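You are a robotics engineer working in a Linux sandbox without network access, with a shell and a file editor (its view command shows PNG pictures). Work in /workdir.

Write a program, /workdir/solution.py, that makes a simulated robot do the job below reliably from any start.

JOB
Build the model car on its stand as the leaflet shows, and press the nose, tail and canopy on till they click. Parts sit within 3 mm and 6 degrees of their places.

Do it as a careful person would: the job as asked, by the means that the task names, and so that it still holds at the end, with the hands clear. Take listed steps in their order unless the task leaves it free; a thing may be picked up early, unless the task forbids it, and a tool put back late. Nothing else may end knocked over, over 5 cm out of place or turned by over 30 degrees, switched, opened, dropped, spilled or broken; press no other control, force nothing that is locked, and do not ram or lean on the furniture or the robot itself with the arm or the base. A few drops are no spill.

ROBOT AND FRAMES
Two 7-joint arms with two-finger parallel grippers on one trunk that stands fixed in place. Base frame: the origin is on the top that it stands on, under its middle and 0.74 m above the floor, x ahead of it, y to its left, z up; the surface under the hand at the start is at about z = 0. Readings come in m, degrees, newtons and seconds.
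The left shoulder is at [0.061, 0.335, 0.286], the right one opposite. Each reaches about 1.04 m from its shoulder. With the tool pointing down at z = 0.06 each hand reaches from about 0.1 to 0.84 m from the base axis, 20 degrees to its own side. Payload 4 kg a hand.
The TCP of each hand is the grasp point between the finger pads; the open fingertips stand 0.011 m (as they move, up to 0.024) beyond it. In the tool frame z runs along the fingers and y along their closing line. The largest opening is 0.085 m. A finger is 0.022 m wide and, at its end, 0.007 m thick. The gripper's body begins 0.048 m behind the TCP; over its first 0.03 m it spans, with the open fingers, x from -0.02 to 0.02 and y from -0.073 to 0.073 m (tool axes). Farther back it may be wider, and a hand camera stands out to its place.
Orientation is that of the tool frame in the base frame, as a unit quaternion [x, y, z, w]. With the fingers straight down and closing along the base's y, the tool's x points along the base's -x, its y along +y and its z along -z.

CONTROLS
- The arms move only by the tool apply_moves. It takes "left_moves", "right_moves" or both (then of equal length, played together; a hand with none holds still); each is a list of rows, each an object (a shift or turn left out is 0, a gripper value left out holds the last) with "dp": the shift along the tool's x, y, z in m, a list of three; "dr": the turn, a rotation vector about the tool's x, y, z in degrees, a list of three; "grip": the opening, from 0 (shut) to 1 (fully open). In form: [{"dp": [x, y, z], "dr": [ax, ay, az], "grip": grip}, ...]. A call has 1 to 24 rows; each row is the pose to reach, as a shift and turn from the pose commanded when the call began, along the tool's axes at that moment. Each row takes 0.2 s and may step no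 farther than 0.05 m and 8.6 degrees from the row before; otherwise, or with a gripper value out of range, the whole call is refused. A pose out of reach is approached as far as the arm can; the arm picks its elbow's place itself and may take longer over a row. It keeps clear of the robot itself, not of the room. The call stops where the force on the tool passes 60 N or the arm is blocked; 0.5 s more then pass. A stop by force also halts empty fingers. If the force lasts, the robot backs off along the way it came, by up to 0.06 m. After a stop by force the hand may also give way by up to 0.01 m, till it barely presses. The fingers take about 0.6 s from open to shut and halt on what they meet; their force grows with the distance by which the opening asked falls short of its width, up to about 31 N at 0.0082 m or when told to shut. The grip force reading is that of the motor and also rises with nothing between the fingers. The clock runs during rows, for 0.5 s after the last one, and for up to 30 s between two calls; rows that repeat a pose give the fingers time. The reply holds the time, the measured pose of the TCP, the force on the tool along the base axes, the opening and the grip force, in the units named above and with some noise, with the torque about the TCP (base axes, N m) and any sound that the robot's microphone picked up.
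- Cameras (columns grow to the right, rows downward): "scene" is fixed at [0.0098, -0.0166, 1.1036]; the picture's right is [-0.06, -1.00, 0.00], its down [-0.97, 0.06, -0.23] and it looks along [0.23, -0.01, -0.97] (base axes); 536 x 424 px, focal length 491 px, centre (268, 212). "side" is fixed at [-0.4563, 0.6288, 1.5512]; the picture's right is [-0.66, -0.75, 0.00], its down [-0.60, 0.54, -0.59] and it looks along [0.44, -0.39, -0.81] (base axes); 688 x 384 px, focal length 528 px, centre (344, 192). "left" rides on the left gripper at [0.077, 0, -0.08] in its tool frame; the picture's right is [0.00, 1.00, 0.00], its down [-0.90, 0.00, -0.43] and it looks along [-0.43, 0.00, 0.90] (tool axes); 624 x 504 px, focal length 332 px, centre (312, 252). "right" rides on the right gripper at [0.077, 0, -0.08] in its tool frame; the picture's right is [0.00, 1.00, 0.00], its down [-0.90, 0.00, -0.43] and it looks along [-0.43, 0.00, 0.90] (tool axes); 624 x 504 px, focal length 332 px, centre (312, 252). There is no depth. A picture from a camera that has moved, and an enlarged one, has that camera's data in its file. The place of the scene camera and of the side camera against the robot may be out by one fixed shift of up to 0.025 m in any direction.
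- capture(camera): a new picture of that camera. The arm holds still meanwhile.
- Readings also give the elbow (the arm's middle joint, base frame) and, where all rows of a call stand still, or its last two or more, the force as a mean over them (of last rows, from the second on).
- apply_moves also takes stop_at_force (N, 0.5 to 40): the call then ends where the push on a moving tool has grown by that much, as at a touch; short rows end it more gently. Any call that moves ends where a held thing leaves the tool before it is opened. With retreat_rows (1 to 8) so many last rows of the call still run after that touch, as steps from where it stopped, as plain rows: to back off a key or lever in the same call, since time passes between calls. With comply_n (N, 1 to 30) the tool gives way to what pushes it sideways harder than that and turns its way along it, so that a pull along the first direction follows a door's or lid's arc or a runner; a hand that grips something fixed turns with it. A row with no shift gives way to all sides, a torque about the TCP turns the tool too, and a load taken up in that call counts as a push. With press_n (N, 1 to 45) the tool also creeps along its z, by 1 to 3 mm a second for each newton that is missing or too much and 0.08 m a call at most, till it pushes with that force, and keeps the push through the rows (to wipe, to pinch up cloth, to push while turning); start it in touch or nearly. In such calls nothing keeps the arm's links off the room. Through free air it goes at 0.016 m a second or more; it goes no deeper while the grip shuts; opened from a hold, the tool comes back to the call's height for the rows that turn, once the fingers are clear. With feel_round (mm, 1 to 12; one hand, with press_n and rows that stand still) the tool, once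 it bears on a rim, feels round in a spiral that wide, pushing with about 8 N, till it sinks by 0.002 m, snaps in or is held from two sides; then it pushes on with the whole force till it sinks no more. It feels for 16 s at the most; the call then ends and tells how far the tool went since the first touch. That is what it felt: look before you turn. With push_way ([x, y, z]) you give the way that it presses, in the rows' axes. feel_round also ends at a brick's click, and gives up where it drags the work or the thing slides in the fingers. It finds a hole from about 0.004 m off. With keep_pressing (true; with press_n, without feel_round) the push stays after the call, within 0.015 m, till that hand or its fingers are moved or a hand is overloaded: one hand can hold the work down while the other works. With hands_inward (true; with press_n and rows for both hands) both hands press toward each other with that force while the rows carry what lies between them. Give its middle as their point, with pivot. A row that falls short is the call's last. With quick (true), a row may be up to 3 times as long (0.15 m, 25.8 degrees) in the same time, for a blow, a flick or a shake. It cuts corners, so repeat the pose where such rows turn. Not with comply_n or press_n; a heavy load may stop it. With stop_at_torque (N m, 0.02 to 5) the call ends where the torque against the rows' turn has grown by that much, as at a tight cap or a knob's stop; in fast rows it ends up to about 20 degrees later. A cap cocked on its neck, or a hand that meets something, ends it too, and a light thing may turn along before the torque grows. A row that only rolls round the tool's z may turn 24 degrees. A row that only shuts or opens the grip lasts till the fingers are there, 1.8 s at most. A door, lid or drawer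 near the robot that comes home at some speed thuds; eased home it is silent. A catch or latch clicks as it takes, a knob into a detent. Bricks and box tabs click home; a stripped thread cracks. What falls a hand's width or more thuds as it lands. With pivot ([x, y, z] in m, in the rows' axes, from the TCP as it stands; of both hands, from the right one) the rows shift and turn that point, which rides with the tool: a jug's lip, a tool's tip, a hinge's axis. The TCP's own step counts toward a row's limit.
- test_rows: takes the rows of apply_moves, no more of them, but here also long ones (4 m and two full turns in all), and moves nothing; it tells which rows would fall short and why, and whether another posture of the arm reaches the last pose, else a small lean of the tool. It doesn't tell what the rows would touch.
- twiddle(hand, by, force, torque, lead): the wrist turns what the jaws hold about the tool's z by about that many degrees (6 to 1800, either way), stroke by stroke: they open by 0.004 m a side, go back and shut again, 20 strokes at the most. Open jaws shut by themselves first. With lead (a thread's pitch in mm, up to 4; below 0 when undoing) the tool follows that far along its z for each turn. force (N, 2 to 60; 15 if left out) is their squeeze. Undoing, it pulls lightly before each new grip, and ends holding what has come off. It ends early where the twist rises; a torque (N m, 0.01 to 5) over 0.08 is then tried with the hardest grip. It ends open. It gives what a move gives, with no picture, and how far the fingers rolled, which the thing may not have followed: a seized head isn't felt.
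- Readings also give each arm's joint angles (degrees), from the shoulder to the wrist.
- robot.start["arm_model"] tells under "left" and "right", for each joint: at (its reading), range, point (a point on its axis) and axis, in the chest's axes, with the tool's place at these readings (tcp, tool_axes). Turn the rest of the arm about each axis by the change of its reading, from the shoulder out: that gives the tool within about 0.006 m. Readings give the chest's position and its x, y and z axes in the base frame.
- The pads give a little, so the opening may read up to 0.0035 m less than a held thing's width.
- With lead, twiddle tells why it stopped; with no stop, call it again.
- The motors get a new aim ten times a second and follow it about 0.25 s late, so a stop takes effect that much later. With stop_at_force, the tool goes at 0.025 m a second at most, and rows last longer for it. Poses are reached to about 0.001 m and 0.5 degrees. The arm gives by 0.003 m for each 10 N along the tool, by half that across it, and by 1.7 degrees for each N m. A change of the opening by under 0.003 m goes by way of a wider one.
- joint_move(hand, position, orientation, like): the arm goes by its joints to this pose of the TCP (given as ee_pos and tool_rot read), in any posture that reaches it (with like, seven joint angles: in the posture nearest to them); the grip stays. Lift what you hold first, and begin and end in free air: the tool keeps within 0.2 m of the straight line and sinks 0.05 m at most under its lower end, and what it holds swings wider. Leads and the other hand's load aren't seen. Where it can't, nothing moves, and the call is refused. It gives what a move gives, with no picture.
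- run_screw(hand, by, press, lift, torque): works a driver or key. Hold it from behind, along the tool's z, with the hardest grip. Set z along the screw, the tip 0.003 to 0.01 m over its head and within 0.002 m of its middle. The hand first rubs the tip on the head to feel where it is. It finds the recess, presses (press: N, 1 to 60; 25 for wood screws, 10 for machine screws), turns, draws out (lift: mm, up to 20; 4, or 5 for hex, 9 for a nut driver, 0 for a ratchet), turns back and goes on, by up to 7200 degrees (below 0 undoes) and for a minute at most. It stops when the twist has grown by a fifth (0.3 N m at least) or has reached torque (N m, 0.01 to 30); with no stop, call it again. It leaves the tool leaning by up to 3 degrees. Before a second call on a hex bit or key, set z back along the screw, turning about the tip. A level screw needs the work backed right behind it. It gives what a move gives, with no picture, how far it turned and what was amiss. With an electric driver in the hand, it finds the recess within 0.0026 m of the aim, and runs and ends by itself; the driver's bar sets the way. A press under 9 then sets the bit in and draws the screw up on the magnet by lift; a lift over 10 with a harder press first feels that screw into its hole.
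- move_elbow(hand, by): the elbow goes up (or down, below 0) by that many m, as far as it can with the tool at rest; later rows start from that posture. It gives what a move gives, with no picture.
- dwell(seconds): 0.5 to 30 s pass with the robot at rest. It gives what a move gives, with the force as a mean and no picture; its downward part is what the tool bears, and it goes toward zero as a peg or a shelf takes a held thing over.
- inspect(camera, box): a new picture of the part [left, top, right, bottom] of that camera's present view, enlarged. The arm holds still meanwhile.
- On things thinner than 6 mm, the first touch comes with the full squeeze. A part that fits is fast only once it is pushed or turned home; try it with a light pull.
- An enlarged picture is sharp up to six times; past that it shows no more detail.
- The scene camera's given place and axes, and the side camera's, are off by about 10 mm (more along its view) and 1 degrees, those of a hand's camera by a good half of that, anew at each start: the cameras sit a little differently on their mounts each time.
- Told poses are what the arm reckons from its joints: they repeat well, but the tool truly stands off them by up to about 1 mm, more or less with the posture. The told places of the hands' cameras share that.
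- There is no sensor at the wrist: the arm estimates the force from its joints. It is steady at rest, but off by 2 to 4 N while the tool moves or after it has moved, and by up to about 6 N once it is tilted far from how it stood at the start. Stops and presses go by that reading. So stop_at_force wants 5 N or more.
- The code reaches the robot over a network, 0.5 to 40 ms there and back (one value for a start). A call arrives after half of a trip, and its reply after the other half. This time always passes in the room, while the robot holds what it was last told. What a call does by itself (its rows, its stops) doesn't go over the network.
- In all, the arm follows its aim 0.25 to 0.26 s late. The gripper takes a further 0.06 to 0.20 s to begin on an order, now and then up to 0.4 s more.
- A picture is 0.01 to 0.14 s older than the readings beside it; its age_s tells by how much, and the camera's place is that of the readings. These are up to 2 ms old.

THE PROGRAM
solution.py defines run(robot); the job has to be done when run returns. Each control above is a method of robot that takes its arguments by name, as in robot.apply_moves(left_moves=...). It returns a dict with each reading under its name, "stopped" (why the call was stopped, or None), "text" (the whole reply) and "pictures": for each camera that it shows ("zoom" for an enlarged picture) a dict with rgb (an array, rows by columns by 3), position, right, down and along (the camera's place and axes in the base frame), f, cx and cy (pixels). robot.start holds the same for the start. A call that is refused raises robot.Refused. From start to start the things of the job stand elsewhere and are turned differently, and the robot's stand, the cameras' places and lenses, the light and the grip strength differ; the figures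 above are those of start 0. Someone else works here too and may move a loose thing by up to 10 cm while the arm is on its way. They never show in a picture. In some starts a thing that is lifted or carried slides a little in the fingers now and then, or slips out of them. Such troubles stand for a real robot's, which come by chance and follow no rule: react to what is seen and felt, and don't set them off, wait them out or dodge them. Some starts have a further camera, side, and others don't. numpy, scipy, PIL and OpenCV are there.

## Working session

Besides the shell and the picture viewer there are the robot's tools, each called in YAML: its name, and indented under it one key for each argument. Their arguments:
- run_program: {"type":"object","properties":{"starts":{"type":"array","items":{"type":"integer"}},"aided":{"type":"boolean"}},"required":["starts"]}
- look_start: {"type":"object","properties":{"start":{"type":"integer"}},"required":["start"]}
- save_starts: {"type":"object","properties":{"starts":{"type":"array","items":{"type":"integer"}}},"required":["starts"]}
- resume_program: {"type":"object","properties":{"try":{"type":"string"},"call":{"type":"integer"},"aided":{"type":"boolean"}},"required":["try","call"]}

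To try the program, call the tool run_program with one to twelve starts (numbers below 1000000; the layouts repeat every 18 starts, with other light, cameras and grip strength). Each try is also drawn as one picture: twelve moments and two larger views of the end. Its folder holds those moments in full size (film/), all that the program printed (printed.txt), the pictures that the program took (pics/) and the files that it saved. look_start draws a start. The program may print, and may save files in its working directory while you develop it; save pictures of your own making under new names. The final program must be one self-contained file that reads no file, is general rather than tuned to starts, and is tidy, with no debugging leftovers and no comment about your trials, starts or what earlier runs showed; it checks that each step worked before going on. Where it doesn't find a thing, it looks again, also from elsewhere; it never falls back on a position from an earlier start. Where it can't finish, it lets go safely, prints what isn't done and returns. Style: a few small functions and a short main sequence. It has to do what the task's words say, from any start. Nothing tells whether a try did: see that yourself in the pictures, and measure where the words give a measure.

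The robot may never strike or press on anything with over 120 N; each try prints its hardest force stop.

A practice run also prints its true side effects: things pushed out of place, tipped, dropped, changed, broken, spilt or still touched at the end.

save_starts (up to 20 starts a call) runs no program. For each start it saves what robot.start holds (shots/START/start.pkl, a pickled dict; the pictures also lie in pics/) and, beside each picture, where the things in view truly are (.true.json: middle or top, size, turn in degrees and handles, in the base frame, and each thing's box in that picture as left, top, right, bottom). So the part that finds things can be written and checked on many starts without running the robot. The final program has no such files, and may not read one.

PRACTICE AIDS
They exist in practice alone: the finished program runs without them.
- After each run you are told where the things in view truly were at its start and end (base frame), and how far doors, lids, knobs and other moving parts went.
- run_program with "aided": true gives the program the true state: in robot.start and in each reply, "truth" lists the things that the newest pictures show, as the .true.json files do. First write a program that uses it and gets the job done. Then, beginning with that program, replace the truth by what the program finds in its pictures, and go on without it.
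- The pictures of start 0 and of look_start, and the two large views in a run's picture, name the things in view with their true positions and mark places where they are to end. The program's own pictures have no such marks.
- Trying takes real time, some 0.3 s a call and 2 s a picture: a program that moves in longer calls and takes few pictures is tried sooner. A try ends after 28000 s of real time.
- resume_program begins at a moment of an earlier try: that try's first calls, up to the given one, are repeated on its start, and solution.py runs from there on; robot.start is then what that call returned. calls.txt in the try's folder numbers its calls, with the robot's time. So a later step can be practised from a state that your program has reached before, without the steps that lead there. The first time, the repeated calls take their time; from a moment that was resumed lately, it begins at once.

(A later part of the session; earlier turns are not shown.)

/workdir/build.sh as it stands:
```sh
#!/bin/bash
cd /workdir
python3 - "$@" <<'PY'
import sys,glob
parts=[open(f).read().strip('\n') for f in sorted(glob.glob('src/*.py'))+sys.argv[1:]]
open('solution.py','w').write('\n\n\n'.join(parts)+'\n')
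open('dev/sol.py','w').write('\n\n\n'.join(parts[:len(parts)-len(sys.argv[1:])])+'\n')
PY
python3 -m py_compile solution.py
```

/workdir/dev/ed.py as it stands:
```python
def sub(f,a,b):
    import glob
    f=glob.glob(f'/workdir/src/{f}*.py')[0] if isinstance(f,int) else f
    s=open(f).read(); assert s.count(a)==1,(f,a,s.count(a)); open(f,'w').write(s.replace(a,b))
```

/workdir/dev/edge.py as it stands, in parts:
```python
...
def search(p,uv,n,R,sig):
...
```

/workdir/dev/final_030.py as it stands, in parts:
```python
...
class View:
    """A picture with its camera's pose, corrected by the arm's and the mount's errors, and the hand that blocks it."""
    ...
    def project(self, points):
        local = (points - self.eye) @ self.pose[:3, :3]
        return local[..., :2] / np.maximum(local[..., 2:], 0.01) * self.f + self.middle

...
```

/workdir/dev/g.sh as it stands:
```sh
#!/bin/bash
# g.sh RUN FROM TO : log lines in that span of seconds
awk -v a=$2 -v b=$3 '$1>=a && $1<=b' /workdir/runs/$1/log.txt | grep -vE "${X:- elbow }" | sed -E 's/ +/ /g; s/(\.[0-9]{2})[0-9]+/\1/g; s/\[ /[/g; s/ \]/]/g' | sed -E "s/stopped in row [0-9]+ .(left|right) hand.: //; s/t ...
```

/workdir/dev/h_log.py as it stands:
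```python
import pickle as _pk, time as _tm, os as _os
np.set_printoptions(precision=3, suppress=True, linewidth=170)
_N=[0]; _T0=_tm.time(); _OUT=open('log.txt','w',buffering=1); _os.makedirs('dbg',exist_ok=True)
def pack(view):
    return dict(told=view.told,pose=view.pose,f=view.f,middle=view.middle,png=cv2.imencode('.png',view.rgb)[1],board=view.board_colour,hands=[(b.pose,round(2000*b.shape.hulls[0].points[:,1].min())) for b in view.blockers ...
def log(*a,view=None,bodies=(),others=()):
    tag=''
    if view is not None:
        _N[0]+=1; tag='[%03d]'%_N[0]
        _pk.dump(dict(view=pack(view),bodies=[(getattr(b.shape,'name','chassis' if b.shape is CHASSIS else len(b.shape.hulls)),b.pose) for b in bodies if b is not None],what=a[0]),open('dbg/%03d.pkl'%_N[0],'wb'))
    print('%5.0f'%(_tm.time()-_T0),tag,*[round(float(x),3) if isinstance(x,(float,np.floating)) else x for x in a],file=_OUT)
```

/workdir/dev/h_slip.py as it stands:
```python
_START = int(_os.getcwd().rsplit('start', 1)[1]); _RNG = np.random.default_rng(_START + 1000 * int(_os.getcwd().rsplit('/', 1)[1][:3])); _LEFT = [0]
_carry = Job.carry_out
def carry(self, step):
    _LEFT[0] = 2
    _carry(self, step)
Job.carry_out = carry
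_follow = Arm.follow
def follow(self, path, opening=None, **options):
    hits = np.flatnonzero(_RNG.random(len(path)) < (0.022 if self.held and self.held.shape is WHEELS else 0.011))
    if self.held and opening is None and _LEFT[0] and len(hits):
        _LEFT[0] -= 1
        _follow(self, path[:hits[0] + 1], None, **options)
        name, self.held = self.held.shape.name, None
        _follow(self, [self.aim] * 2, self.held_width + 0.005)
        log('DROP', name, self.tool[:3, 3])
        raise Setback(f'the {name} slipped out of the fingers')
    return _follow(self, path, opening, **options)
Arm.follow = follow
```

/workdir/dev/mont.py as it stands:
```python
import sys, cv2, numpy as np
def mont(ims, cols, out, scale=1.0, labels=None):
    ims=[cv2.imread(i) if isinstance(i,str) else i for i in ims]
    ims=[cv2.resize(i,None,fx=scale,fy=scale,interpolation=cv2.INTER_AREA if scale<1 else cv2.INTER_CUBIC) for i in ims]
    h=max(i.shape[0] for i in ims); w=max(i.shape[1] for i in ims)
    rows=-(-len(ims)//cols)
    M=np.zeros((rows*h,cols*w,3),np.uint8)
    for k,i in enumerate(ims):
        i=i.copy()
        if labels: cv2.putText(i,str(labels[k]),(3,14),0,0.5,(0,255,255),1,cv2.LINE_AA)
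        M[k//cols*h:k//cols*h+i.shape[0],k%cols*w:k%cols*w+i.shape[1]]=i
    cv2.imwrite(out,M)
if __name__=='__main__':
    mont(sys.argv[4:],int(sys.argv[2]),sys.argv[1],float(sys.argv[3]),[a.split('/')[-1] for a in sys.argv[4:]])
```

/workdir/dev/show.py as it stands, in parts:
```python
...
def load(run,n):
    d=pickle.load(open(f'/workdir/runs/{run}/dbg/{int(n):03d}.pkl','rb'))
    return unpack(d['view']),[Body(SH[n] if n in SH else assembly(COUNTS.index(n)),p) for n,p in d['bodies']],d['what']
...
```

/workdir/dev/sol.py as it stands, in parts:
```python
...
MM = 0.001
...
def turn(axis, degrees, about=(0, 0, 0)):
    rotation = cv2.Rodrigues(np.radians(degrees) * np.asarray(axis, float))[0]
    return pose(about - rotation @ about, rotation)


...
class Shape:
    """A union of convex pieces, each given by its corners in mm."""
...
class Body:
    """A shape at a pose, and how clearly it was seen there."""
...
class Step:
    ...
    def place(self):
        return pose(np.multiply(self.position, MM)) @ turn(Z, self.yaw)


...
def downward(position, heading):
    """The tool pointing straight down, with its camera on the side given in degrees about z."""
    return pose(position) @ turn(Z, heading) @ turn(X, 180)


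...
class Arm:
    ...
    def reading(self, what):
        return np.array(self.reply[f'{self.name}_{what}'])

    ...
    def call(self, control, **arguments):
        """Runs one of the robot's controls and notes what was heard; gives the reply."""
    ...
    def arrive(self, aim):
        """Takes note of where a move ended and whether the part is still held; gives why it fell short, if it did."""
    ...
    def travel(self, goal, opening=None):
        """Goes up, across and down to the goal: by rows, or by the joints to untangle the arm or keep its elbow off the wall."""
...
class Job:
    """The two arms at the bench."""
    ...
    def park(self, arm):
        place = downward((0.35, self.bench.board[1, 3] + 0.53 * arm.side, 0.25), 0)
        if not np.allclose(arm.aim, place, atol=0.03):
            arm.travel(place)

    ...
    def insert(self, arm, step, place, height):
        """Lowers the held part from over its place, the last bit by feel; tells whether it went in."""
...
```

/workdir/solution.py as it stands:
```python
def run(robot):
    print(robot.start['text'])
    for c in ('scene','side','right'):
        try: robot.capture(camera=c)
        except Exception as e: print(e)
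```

View /workdir/v/a.png

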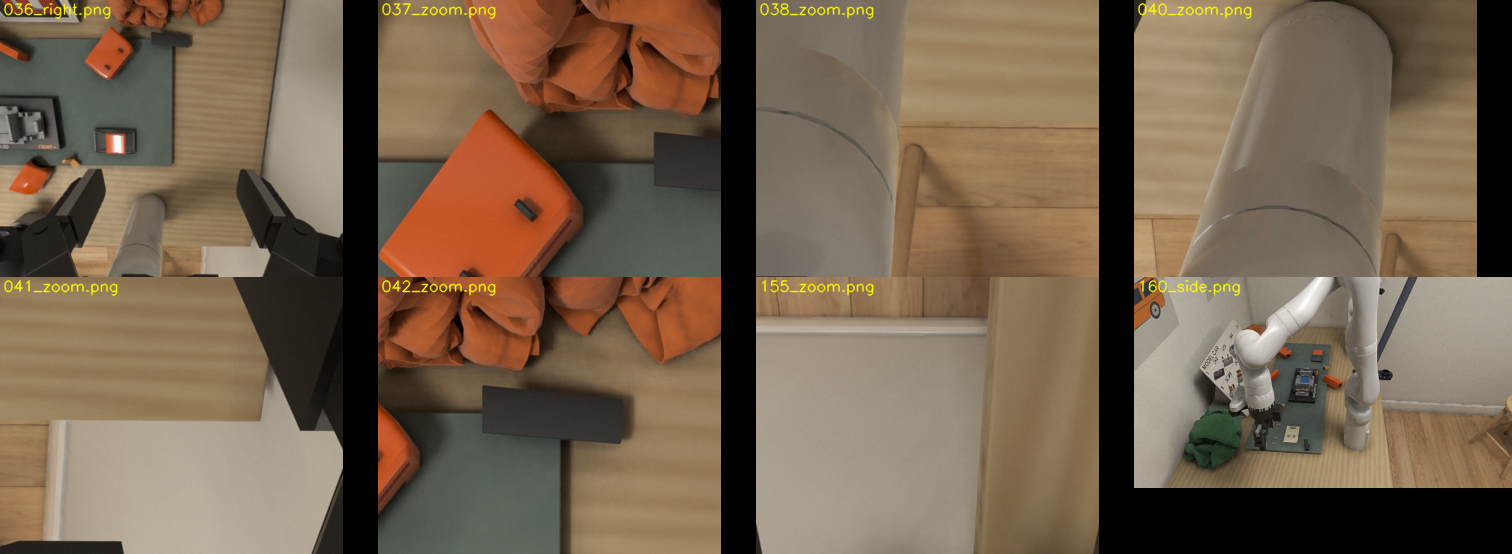

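```bash
cd /workdir; cp dev/final_030.py solution.py; grep -n "def near" -A1 src_027/6_look.py; cat > dev/t_x.py <<'E'
import json,glob,sys
from show import *
ims=[];labs=[]
for s,by in ((105,.005),(112,-.195),(110,.105)):
    fs=sorted(glob.glob(f'/workdir/runs/030_start{s}/pics/*_right.png'))[4:5]+sorted(glob.glob(f'/workdir/runs/030_start{s}/pics/*_left.png'))[4:5]
    for f in fs:
        d=json.load(open(f[:-3]+'json')); d['rgb']=cv2.imread(f)[...,::-1]; v=View(d); im=cv2.imread(f)
        P=np.array([(.305+a,by+b,0.025) for a,b in ((-.32,-.6),(.22,-.6),(.22,.6),(-.32,.6))])
        cv2.polylines(im,[np.int32(v.project(P))],True,(0,255,0),1); ims.append(im); labs.append(f[-25:])
for n in (10,13,30,34):
    pass
import re
for run in ('029_start8',):
    ns=[re.search(r'\[(\d+)\]',l).group(1) for l in open(f'/workdir/runs/{run}/log.txt') if ' survey ' in l]
    for n in (ns[1],ns[3]):
        v,_,_=load(run,n); im=v.rgb[...,::-1].copy()
        P=np.array([(.256+a,-.045+b,0.025) for a,b in ((-.32,-.6),(.22,-.6),(.22,.6),(-.32,.6))])
        cv2.polylines(im,[np.int32(v.project(P))],True,(0,255,0),1); ims.append(im); labs.append(n)
mont(ims,4,'/workdir/v/a.png',0.62,labs)
E
cd dev; python3 t_x.py
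```

```text
79:    def near(spot):
80-        return abs(spot[1] - point[1]) < width and 0.04 < spot[0] < bench.board[0, 3] + 0.22
```

View /workdir/v/a.png

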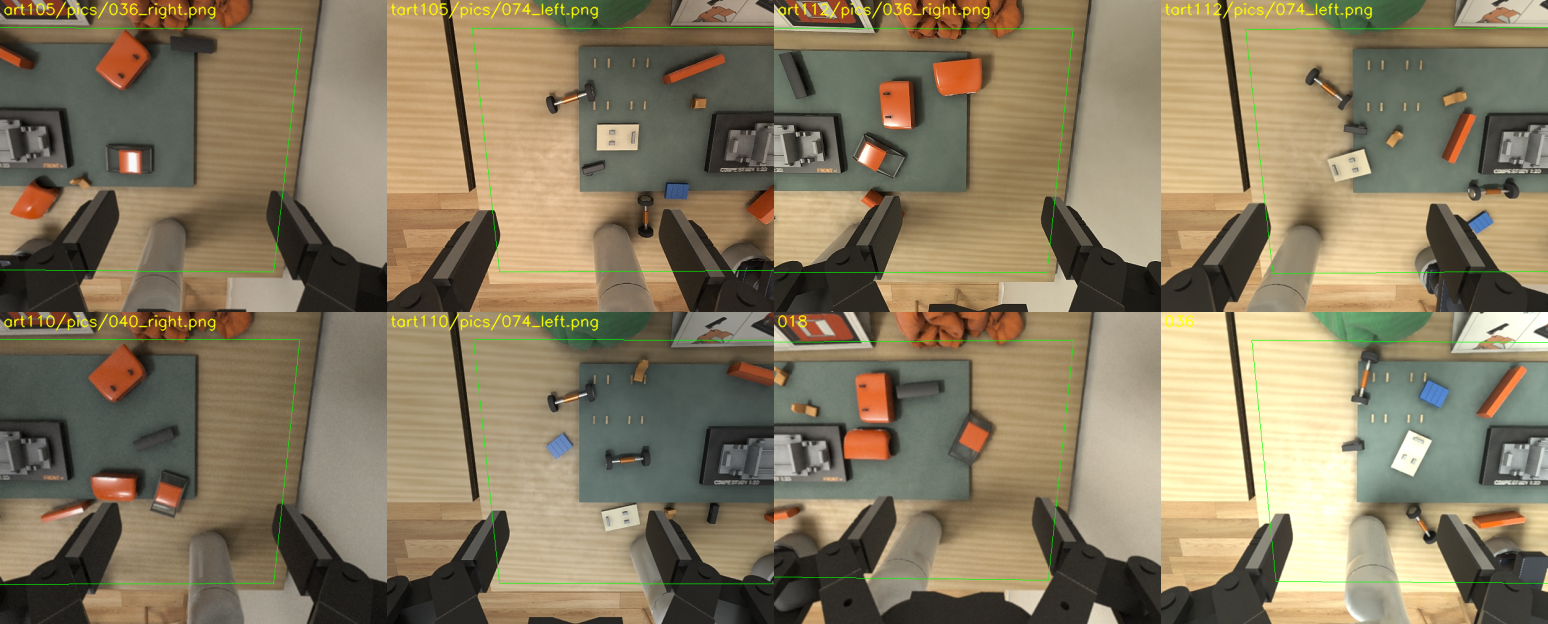

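```bash
cd /workdir; cat > dev/calls.py <<'E'
import sys,glob,json
run=sys.argv[1]; a,b=(int(x) for x in sys.argv[2:4]) if len(sys.argv)>3 else (0,9999)
L=[l.split() for l in open(f'/workdir/runs/{run}/calls.txt')]
s=''; prev=0
for l in L:
    t=float(l[1])
    if a<=int(l[0])<=b:
        s+={'apply_moves':'m','capture':'C','inspect':'i','joint_move':'J'}.get(l[3],l[3])+(f'{t-prev:.0f}' if l[3] in('apply_moves','joint_move') else '')+('!' if len(l)>4 else '')
        if int(l[0])%25==0: s+=f' <{l[0]} {t:.0f}s\n'
    prev=t
print(s)
E
python3 dev/calls.py 030_start112; python3 dev/calls.py 030_start104 100 175;  python3 dev/calls.py 030_start113 425 475
```

```text
m5m1m5m1Cm3iCm2im3im4im5im4im6Ciiiii <25 63s
m5Ciiim4m4Cm3iCm2im3im3im5im4im5Cii <50 119s
iiiiim4Ciiim6m5im3m3m1m2im4iim2m2ii <75 169s
m2m2m1m2m2iim4m3im2m3m1m2im6m2iim2m2iim2m2 <100 208s
m1m2m2iim6im2m3m2m2im3iim2m2iim2m2m1m2m1i <125 243s
im5m6m1im3m3m2m2m2m2m6m1m2Cim3m5m2m2m5m1m1J2m1 <150 300s
m4m2J2m2im2m3m2m2im6m1iim2m2iim2m2m1m2m1ii <175 337s
m5m5im2m3m1m2im6m1iim2m1iim2m2m1m2m2iim5i <200 379s
m2m3m1m2im5iim2m2iim2m2m1m2m2iim4im3m3m2m2 <225 419s
im6m3iim2m2iim2m2m2m2m1iim8m3im5m3m1m2im6 <250 469s
m3iim2m2iim2m2m1m2m2iim6im7m3m1m2iim6im2 <275 515s
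m2m1m2m6m2im3m3m1m2im6m3iim2m2iim2m2m2m2m2i <300 560s
im6im5m3m1m2im4iim2m2iim2m2m1m2m1iim2m2m3 <325 604s
m2m2m2iim4im3m3m1m2im3iim3m2iim2m2m1m2m1i <350 640s
im2m2m3m2m2m2m2iim5im3m3m1m2im3iim3m2iim2 <375 678s
m2m1m2m1iim4m2m3m2m2m2m2iim4im3m3m1m2im3ii <400 716s
m3m2iim2m2m1m2m2iim2m2m3m2m2m2m2iim4
i <100 217s
m3m3m2m2m2m2m2Cim6im3m3m2m2iim4m3m3Cim3J7m2 <125 270s
im3m3m2m2im3iim2m2iim2m2m1m2m1iim6im3m3m2 <150 310s
m2im6iim2m1iim2m2m1m3m1iim5im2m3m1m2im2m2 <175 348s

m6 <425 773s
m3im2m3m1m1m2m2m2Cim6m1im3m3m1m2im6m1iim3m2 <450 818s
iim2m2m1m2m1iim2m2m3m2m2m2m2iim5
```

```bash
cd /workdir; cat > dev/pic.py <<'E'
import sys,glob
sys.path.insert(0,'/workdir/dev')
from mont import mont
def pic(run,call):
    L=[l.split() for l in open(f'/workdir/runs/{run}/calls.txt')]
    cs=[int(l[0]) for l in L if l[3] in('capture','inspect')]
    fs=[f for f in sorted(glob.glob(f'/workdir/runs/{run}/pics/*.png')) if '/000_' not in f]
    k=max(i for i,c in enumerate(cs) if c<=call); return fs[k],cs[k]
if __name__=='__main__':
    ps=[(a.split(':')[0],*pic(a.split(':')[0],int(a.split(':')[1]))) for a in sys.argv[3:]]
    mont([p[1] for p in ps],int(sys.argv[1]),'/workdir/v/a.png',float(sys.argv[2]),[f'{p[0][4:]} {p[2]}' for p in ps])
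E
python3 dev/pic.py 3 0.55 030_start104:100 030_start104:108 030_start104:111 030_start112:130 030_start112:140 030_start112:155 030_start113:427 030_start113:435 030_start113:439
```

```text
(no output)
```

View /workdir/v/a.png

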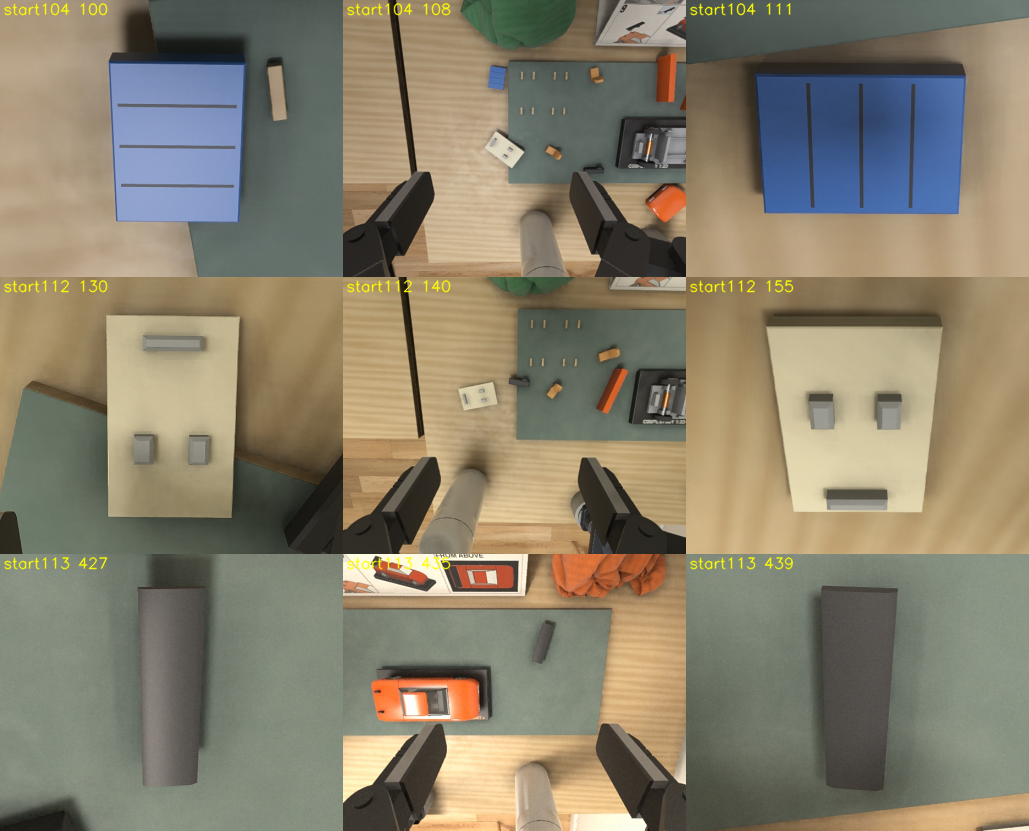

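```bash
cd /workdir; PYTHONPATH=dev python3 - <<'E'
from ed import sub
sub(2,"TRUNK = Shape([box((-150, 65), 50, (0, 125))])","TRUNK_AND_POSTS = Shape([box((-150, 65), 50, (0, 125))] + [rod((61, 335 * s, 0), (61, 335 * s, 200), 47) for s in SIDES])")
sub(4,"Body(TRUNK, np.eye(4))","Body(TRUNK_AND_POSTS, np.eye(4))")
sub(6,"""        return abs(spot[1] - point[1]) < width and -0.06 < spot[0] < bench.board[0, 3] + (0.26 if lost else 0.22)
""","""        ahead, aside, _ = spot - bench.board[:3, 3]
        return abs(spot[1] - point[1]) < width and -0.31 < ahead < (0.26 if lost else 0.22) and abs(aside) < 0.6
""")
sub(5,"""        across[:, 0, 3] = np.minimum(across[:, 0, 3], max(start[0, 3], end[0, 3], 0.35))
""","""        across[:, 0, 3] = np.minimum(across[:, 0, 3], max(start[0, 3], end[0, 3], 0.35))
        across[:, 1, 3] = np.maximum(across[:, 1, 3], self.wall + 0.115)
""")
E
grep -E "stopped (left|right)" runs/0{19,21,27,28,29}_*/log.txt | grep -vE "force on the tool changed|left the tool|out of reach" | cut -c1-260; echo; grep -c "refused" runs/0{27,28}_*/log.txt | grep -v ":0"; grep -h " wide " runs/0{27,28}_*/log.txt | wc -l
```

```text
runs/029_start9/log.txt: 1645    stopped right stopped in row 8 (right hand): the arm was blocked (upper arm on something outside); the commanded pose is now the measured one [1.5 0.7 0.1] [ 0.381 -0.147  0.237]

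runs/027_start72/log.txt:32
runs/028_start101/log.txt:1
runs/028_start75/log.txt:1
runs/028_start98/log.txt:10
39
```

```bash
cd /workdir; X="survey" W=170 dev/g.sh 029_start9 1600 1665 | tail -32; grep -B4 -A2 refused runs/028_start{101,75}/log.txt | cut -c19-190
```

```text
 1614 [170] before pick 0.92 [-0.36 0.27 -0.95] [-0.1 0.02 -0.39]
 1618 gripped 0.03 0.03 23.4 [2.9 0.1 0.] [0.08 -0.02 -0.19]
 1621 [171] held 1.02 [-0.07 -0.15 -0.09] [0.09 0.18 -0.22]
 1621 elbow right [0.24 -0.09 0.58] [0.18 -0.08 0.60]
 1631 elbow left [0.08 0.38 0.70] [0.10 0.35 0.70]
 1634 [172] held 0.99 [-0.33 -0.11 -0.19] [0.06 -0.05 -0.05]
 1639 gripped 0.01 0.01 23.7 [0.6 -1.1 -1.4] [0.34 0.20 -0.50]
 1643 elbow right [0.37 -0.42 0.55] [0.14 -0.26 0.69]
 1645 wide [0.26 -0.62 0.51] [0.38 -0.14 0.23] [0.33 0.52 -0.78] [-52.7 58.5 -114.8 134.8 -105.9 -51.1 82.4]
 1645 stopped right the arm was blocked (upper arm on something outside) [1.5 0.7 0.1] [0.38 -0.14 0.23]
 1645 short right [0. 0. 0.] [-52.7 58.5 -114.8 134.8 -105.9 -51.1 82.4] [1.5 0.7 0.1]
 1645 SETBACK the arm was blocked (upper arm on something outside) 
 1648 [173] held 0.92 [-0.58 0.24 -0.35] [-0.85 0.10 -0.31]
 1648 elbow right [0.26 -0.62 0.51] [0.06 -0.33 0.70]
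 1648 swing [-40.41 13.26 0. 102.34 -0. 64.39 40.41] [-52.7 58.5 -114.8 134.8 -105.9 -51.1 82.4]
 1649 wide [0.26 -0.62 0.51] [0.38 -0.14 0.23] [0.33 0.52 -0.78] [-52.8 58.6 -114.8 134.9 -105.9 -51.1 82.5]
 1661 SET DOWN [0.42 0.13 0.03] [0. 0. 1.]
 1661 elbow left [0.26 0.49 0.61] [0.26 0.34 0.65]
log.txt- 1310 [162] held 0.861 [-0.089 -0.046  0.065] [-0.003  0.003 -0.013]
log.txt- 1310  SET DOWN [ 0.395 -0.204  0.027] [0. 0. 1.]
log.txt- 1310    elbow left [0.296 0.074 0.522] [0.13  0.07  0.609]
log.txt- 1310    swing [ 36.04   44.736   0.     95.614 -70.932  46.964 109.723] [  48.5   56.5  -43.9  105.2  137.3   27.4 -100.2]
log.txt: 1311    refused it found no way there; nothing moved
log.txt- 1314 [163] held 0.857 [-0.204 -0.075  0.06 ] [-0.021 -0.027 -0.023]
log.txt- 1318  PLAN canopy right 1.637 0.059 [ 0.001  0.    -1.   ] 0 894.9

og.txt- 1171    gripped 0.061 0.061 25.0 [-1.7  1.3  1. ] [-0.039  0.753  1.432]
og.txt- 1173 [127] held 0.834 [-0.124 -0.873  0.044] [-0.169  0.044  0.343]
og.txt- 1173    elbow right [ 0.171 -0.435  0.678] [ 0.129 -0.359  0.7  ]
og.txt- 1173    swing [ 32.82   14.611   0.    128.684 -28.543  30.588  -8.223] [ 130.2  -21.7  146.4  137.4   46.3   15.3 -156.4]
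og.txt: 1174    refused it found no way there; nothing moved
og.txt- 1177 [128] held 0.845 [ 0.611  0.356 -0.117] [0.343 0.458 0.056]
og.txt- 1180 [129] car 0.565 0.868 [-0.263 -0.051  0.005] [-0.    -0.    -0.363]
```

```bash
cd /workdir; python3 - <<'E'
import glob,re
import numpy as np
np.set_printoptions(precision=2,suppress=True)
vec=lambda s:np.array([float(x) for x in s.split()])
D=[]
for f in sorted(glob.glob('runs/02[789]_start*/log.txt')):
    L=open(f).read().splitlines()
    s=int(f.split('start')[1].split('/')[0])
    # stand y from the first survey point
    p=[l for l in L if ' survey ' in l][0]; wall=vec(re.findall(r'\[([^\]]*)\]',p)[1])[1]+0.13-0.645
    worst=(1,None)
    for i,l in enumerate(L):
        if ' elbow right' in l:
            a,b=map(vec,re.findall(r'\[([^\]]*)\]',l)[:2]); sw=' swing ' in L[i+1] if i+1<len(L) else False
            D.append((np.linalg.norm(a-b),b[1]-a[1],sw,f[5:-8],l.split()[0]))
        if ' wide ' in l or ' elbow right' in l:
            a=vec(re.findall(r'\[([^\]]*)\]',l)[0]); worst=min(worst,(a[1]-wall,l.split()[0]))
    if worst[0]<0.13: print(f[5:-8],round(wall,2),round(worst[0],3),worst[1])
d=np.array([x[:2] for x in D]); print(len(d),[(t,int((d[:,0]>t).sum()),int((d[:,1]>t).sum())) for t in (.05,.08,.1,.12,.15,.2,.25)])
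for x in sorted(D,key=lambda x:-x[1])[:16]: print(round(x[0],2),round(x[1],2),*x[2:])
E
```

```text
027_start73 -0.69 0.125 1164
028_start75 -0.64 0.072 1117
028_start84 -0.64 0.114 1006
028_start91 -0.69 0.117 1070
029_start12 -0.64 0.114 1869
029_start2 -0.54 0.122 1321
029_start4 -0.84 0.129 1079
029_start9 -0.69 0.064 924
1668 [(0.05, 595, 182), (0.08, 334, 91), (0.1, 235, 52), (0.12, 170, 36), (0.15, 95, 23), (0.2, 43, 8), (0.25, 17, 2)]
0.4 0.29 True 029_start9 1648
0.27 0.26 False 028_start75 1147
0.41 0.25 False 029_start9 1372
0.27 0.23 False 029_start9 968
0.29 0.23 False 027_start82 829
0.26 0.23 False 028_start90 922
0.35 0.21 False 028_start84 1198
0.26 0.21 False 028_start81 1022
0.22 0.19 False 029_start9 1051
0.22 0.19 False 029_start9 1073
0.22 0.19 False 029_start9 1101
0.22 0.19 False 029_start9 1130
0.22 0.18 False 029_start9 1159
0.25 0.17 True 028_start75 1193
0.2 0.17 False 029_start9 1232
0.18 0.17 False 027_start89 1224
```

```bash
cd /workdir; grep -rl move_elbow src* dev/*.py | head; X="survey" W=150 dev/g.sh 028_start75 1100 1150 | tail -22; echo; X="survey" W=150 dev/g.sh 029_start9 905 930 | tail -14; echo; X="survey" W=150 dev/g.sh 028_start84 995 1010 | tail -8;  echo; X="survey" W=150 dev/g.sh 028_start91 1060 1075 | tail -8
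```

```text
 1109 [123] before pick 0.67 [0.46 0.31 5.93] [-4.12 1.54 0.79]
 1113 stopped right the held thing left the tool [1.2 -1.5 11.4] [0.37 -0.42 0.06]
 1113 gripped 0.0 0.06 15.2 [1.2 -1.5 11.4] [1.85 7.83 7.64]
 1115 short right [-2.06 2.32 -4.66] [18.9 12.6 44.1 141.4 -35.9 19.3 -77.1] [0.3 -0.5 -2.3]
 1115 SETBACK the right arm fell short
 1116 elbow right [0.03 -0.36 0.70] [0.04 -0.33 0.70]
 1117 wide [0.01 -0.56 0.62] [0.35 -0.41 0.36] [0.20 0. -0.97] [77.2 -36. 52.4 107.6 33.5 85. -27.7]
 1143 [125] found nose 0.68 [0.38 -0.43 0.02] [0.12 -0.05 0.99]
 1147 PLAN nose right 3.75 0.06 [-0.29 0. -0.95] 0 646.7
 1147 elbow right [0.01 -0.56 0.62] [-0.00 -0.31 0.70]

 906 [094] car 0.57 0.87 [0.16 -0.27 0.01] [-0. 0. -0.29]
 909 [095] held 0.69 [-0.05 0.24 0.02] [0.06 0.09 -0.09]
 912 [096] car 0.48 0.79 [0.29 -0.06 -0.01] [0. 0. -0.10]
 914 lowered 0.0 [-0.19 0.63 0.28] [2.1 1.6 0.4]
 918 [097] car 0.52 0.77 [-0.14 0.10 -0.01] [0. -0. 0.41]
 919 [098] mounted cabin floor 0.97 [0.03 -0.00 0.02] [-0.04 0.07 -0.41] 0.96 [0.03 -0.04 0.05]
 922 PLAN seat left 2.9 0.01 [0.00 0. -1.] 0 500.1
 922 elbow right [0.24 -0.41 0.65] [0.18 -0.29 0.68]
 924 wide [0.03 -0.62 0.58] [0.34 -0.57 0.25] [-0. -0.00 -1.] [-92.1 45.6 -93.7 101. 46.1 85. -9.1]
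 924 elbow left [0.08 0.38 0.70] [0.10 0.35 0.70]
 928 [099] before pick 1.01 [0.59 0.28 0.] [-0. -0. 0.08]

 998 [111] held 0.99 [-0.10 0.19 0.01] [0.03 0.08 0.08]
 1001 gripped 0.01 0.01 36.3 [0.9 2.5 1.1] [0.71 -0.09 0.51]
 1004 elbow right [0.21 -0.28 0.67] [0.15 -0.23 0.68]
 1006 wide [0.05 -0.52 0.65] [0.35 -0.52 0.25] [0.00 -0.00 -1.] [-89.8 28.6 -79.7 105.9 30. 71. 1.]
 1007 [112] held 0.95 [-0.33 0.85 0.09] [-2.90 1.23 -0.97]
 1009 [113] held 0.88 [-0.00 0.01 -0.] [0.00 -0.00 -0.01]

 1068 [127] before pick 0.77 [-0.09 0.52 -1.09] [-0.30 0.52 0.34]
 1069 wide [0.09 -0.50 0.66] [0.19 -0.47 0.08] [0.19 0.35 -0.91] [-76.6 25.5 -3.5 137.9 -26.1 36.8 2.4]
 1070 wide [0.10 -0.57 0.62] [0.20 -0.45 0.03] [0.19 0.35 -0.91] [-78. 36.2 -10.3 142.3 -35.1 21.3 8.7]
 1071 wide [0.10 -0.57 0.62] [0.20 -0.45 0.03] [0.19 0.35 -0.91] [-78.1 36.2 -10.4 142.3 -35.2 21.2 8.8]
 1071 gripped 0.05 0.05 40.7 [-1.9 -1.4 -0.6] [-0.30 0.40 0.30]
 1072 wide [0.10 -0.50 0.66] [0.20 -0.45 0.08] [0.19 0.35 -0.91] [-74.3 25. -4.9 140.6 -29.2 34. 1.6]
 1073 [128] held 0.89 [-0.84 -0.05 -0.21] [-0.1 -0.35 -0.31]
 1073 elbow right [0.10 -0.50 0.66] [0.09 -0.43 0.69]
```

```bash
cd /workdir; cat > dev/h_elbow.py <<'E'
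def log(*a,**k): pass
np.set_printoptions(precision=3, suppress=True, linewidth=170)
def run(robot):
    job=Job(robot); arm=job.arms[1]; job.park(job.arms[0])
    def st(t): print(t, arm.reply['time_s'], arm.reading('joint angles'), arm.reading('elbow'), (arm.tool-arm.aim)[:3,3]/MM, arm.reply['stopped'])
    def up(by):
        try: arm.reply=robot.move_elbow(hand='right',by=by)
        except robot.Refused as e: print('refused',e)
        st(f'  up {by}'); print('    ',arm.reply['text'].splitlines()[-1][:200])
    st('start'); up(0.3); up(0.3)
    for goal in (downward((0.37,-0.42,0.12),60)@turn(Y,-25), downward((0.35,-0.41,0.36),0)@turn(Y,12), downward((0.3,0.1,0.17),90)@turn(Y,-35), downward((0.2,-0.2,0.14),-60), downward((0.35,-0.5,0.25),0), downward((0.35,-0.1,0.36),0)@turn(Y,12)):
        try: arm.travel(goal)
        except Setback as e: print(e)
        st('went'); up(0.2)
E
./build.sh dev/h_elbow.py
```

```text
(no output)
```

run_program:
  starts: [4]
  aided: true

```text
start 4: the program ran to its end; ended at 43 s after 17 calls; force stops 0; side effects: none; picture: runs/032_start4/film.png
truly, at the start (base frame, m): wheel set middle [0.419, 0.253, 0.018], turned -38.0 degrees; model seat middle [0.4, 0.006, 0.027], turned 109.0 degrees; side panel middle [0.322, -0.01, 0.03], turned -19.0 degrees; wheel set middle [0.205, -0.098, 0.03], turned -177.0 degrees; model seat middle [0.32, 0.119, 0.027], turned 146.0 degrees; side panel middle [0.162, -0.406, 0.024], turned 45.0 degrees; battery block middle [0.116, -0.098, 0.005], turned -49.0 degrees; cabin floor middle [0.26, 0.214, 0.018], turned 109.0 degrees; dashboard middle [0.341, 0.2, 0.022], turned 171.0 degrees; rear wing middle [0.444, -0.252, 0.021], turned 103.0 degrees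; car nose middle [0.443, -0.578, 0.03], turned -174.0 degrees; car tail middle [0.389, -0.454, 0.033], turned -90.0 degrees; canopy middle [0.28, -0.403, 0.027], turned -120.0 degrees; orange t-shirt middle [0.615, -0.552, 0.044], its own corners (two of the hem, then the upper outer ends) [[0.521, -0.56, 0.003], [0.625, -0.533, 0.002], [0.534, -0.681, 0.012], [0.546, -0.493, 0.001]], the middle of its top edge [0.725, -0.584, 0.004], 12% lying open; car leaflet middle [0.629, -0.202, 0.133], turned -91.0 degrees; chassis stand middle [0.305, -0.195, 0.04], turned -90.0 degrees
truly, at the end (base frame, m): wheel set middle [0.419, 0.253, 0.018], turned -38.0 degrees; model seat middle [0.4, 0.006, 0.027], turned 109.0 degrees; side panel middle [0.322, -0.01, 0.03], turned -19.0 degrees; wheel set middle [0.205, -0.098, 0.03], turned -177.0 degrees; model seat middle [0.32, 0.119, 0.027], turned 146.0 degrees; side panel middle [0.162, -0.406, 0.024], turned 45.0 degrees; battery block middle [0.116, -0.098, 0.005], turned -49.0 degrees; cabin floor middle [0.26, 0.214, 0.018], turned 109.0 degrees; dashboard middle [0.341, 0.2, 0.022], turned 171.0 degrees; rear wing middle [0.444, -0.252, 0.021], turned 103.0 degrees; car nose middle [0.443, -0.578, 0.03], turned -174.0 degrees; car tail middle [0.389, -0.454, 0.033], turned -90.0 degrees; canopy middle [0.28, -0.403, 0.027], turned -120.0 degrees; chassis stand middle [0.305, -0.195, 0.04], turned -90.0 degrees; coupe board middle [0.345, -0.195, 0.008], turned -90.0 degrees; clay billet middle [0.65, 0.705, 0.08], turned -90.0 degrees
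start 0.0 [  -1.4   25.1   43.9   76.4  -17.2   85.1 -136.1] [ 0.243 -0.341  0.665] [0. 0. 0.] None
  up 0.3 7.8 [  -7.9   23.4   32.7   76.1  -12.5   84.  -140.3] [ 0.228 -0.36   0.671] [ 0.1 -0.1  0. ] None
     chest axes: [[1.0, 0.0, 0.0], [0.0, 1.0, 0.0], [0.0, 0.0, 1.0]]
  up 0.3 9.4 [ -22.8   21.9    9.    75.4   -3.3   82.9 -148.4] [ 0.203 -0.396  0.676] [ 0.  -0.1  0. ] None
     chest axes: [[1.0, 0.0, 0.0], [0.0, 1.0, 0.0], [0.0, 0.0, 1.0]]
went 17.5 [-24.2  34.1 -38.5 116.1  43.6  64.   18. ] [ 0.269 -0.431  0.637] [ 0.06 -0.12 -0.24] None
  up 0.2 18.9 [-12.2  29.8 -21.  116.5  35.7  57.7  26.8] [ 0.261 -0.38   0.652] [ 0.26 -0.02  0.06] None
     chest axes: [[1.0, 0.0, 0.0], [0.0, 1.0, 0.0], [0.0, 0.0, 1.0]]
went 22.2 [-32.6 -10.   -9.8 106.8  -6.8  72.   24.4] [-0.006 -0.295  0.7  ] [-0.3  -0.06 -0.24] None
  up 0.2 23.1 [-32.5 -10.   -9.9 106.8  -6.8  72.   24.4] [-0.005 -0.295  0.7  ] [-0.2  -0.06 -0.44] None
     chest axes: [[1.0, 0.0, 0.0], [0.0, 1.0, 0.0], [0.0, 0.0, 1.0]]
went 27.2 [ 56.7  61.5 -34.4  48.6  35.1 111.8   7.8] [ 0.267 -0.026  0.49 ] [ 0.3   0.18 -1.08] None
  up 0.2 28.5 [ 60.8  59.1 -21.1  49.1  26.3 108.8  13. ] [ 0.24  -0.019  0.504] [ 0.3   0.08 -0.78] None
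     chest axes: [[1.0, 0.0, 0.0], [0.0, 1.0, 0.0], [0.0, 0.0, 1.0]]
went 33.9 [  47.7    0.9    5.2  143.9   -0.1   34.9 -102.5] [ 0.069 -0.328  0.707] [-0.24 -0.3  -0.  ] None
  up 0.2 34.7 [  47.7    1.     5.2  143.8   -0.1   35.  -102.5] [ 0.069 -0.328  0.707] [-0.14 -0.1  -0.  ] None
     chest axes: [[1.0, 0.0, 0.0], [0.0, 1.0, 0.0], [0.0, 0.0, 1.0]]
went 38.3 [-39.    8.   -9.8 109.2   1.7  62.8  28.6] [ 0.101 -0.371  0.703] [ 0.18  0.3  -0.06] None
  up 0.2 39.1 [-39.    8.   -9.8 109.2   1.8  62.8  28.5] [ 0.101 -0.37   0.703] [0.18 0.4  0.14] None
     chest axes: [[1.0, 0.0, 0.0], [0.0, 1.0, 0.0], [0.0, 0.0, 1.0]]
went 42.5 [  0.9   4.1 -47.5  95.1  12.4  74.5 -50.7] [ 0.086 -0.337  0.706] [-0.18  0.18  0.18] None
  up 0.2 43.3 [  0.8   4.  -47.4  95.1  12.4  74.5 -50.7] [ 0.085 -0.337  0.706] [-0.08 -0.02  0.28] None
     chest axes: [[1.0, 0.0, 0.0], [0.0, 1.0, 0.0], [0.0, 0.0, 1.0]]
```

```bash
cd /workdir; PYTHONPATH=dev python3 - <<'E'
from ed import sub
sub(5,"""        tangled, elbows = np.abs(first - self.reading('joint angles')).max() > 100, joints[:, 3, 1]
""","""        self.raise_elbow(joints[0, 3])
        tangled, elbows = np.abs(first - self.reading('joint angles')).max() > 100, joints[:, 3, 1]
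""")
sub(5,'''    def swing(self, goal, angles, opening):''','''    def raise_elbow(self, upright):
        """Brings an elbow that has strayed toward the wall back to near its upright place."""
        for _ in range(5):
            if self.reading('elbow')[1] < min(upright[1] - 0.07, self.wall + 0.4):
                with suppress(OutOfReach):
                    self.reply = self.call(self.robot.move_elbow, hand=self.name, by=0.2)
                    log('  raised', self.reading('elbow'), self.reading('joint angles'))
                    self.arrive(self.aim)

    def swing(self, goal, angles, opening):''')
sub(5,"""        costs, fair = np.full(len(tools), np.inf), tools[:, 2, 2] < -0.3
""","""        cornered = (tools[:, 0, 3] < 0.08) & (tools[:, 1, 3] < self.wall + 0.25)
        costs, fair = np.full(len(tools), np.inf), (tools[:, 2, 2] < -0.3) & ~cornered
""")
E
./build.sh dev/h_log.py dev/h_slip.py
```

```text
(no output)
```

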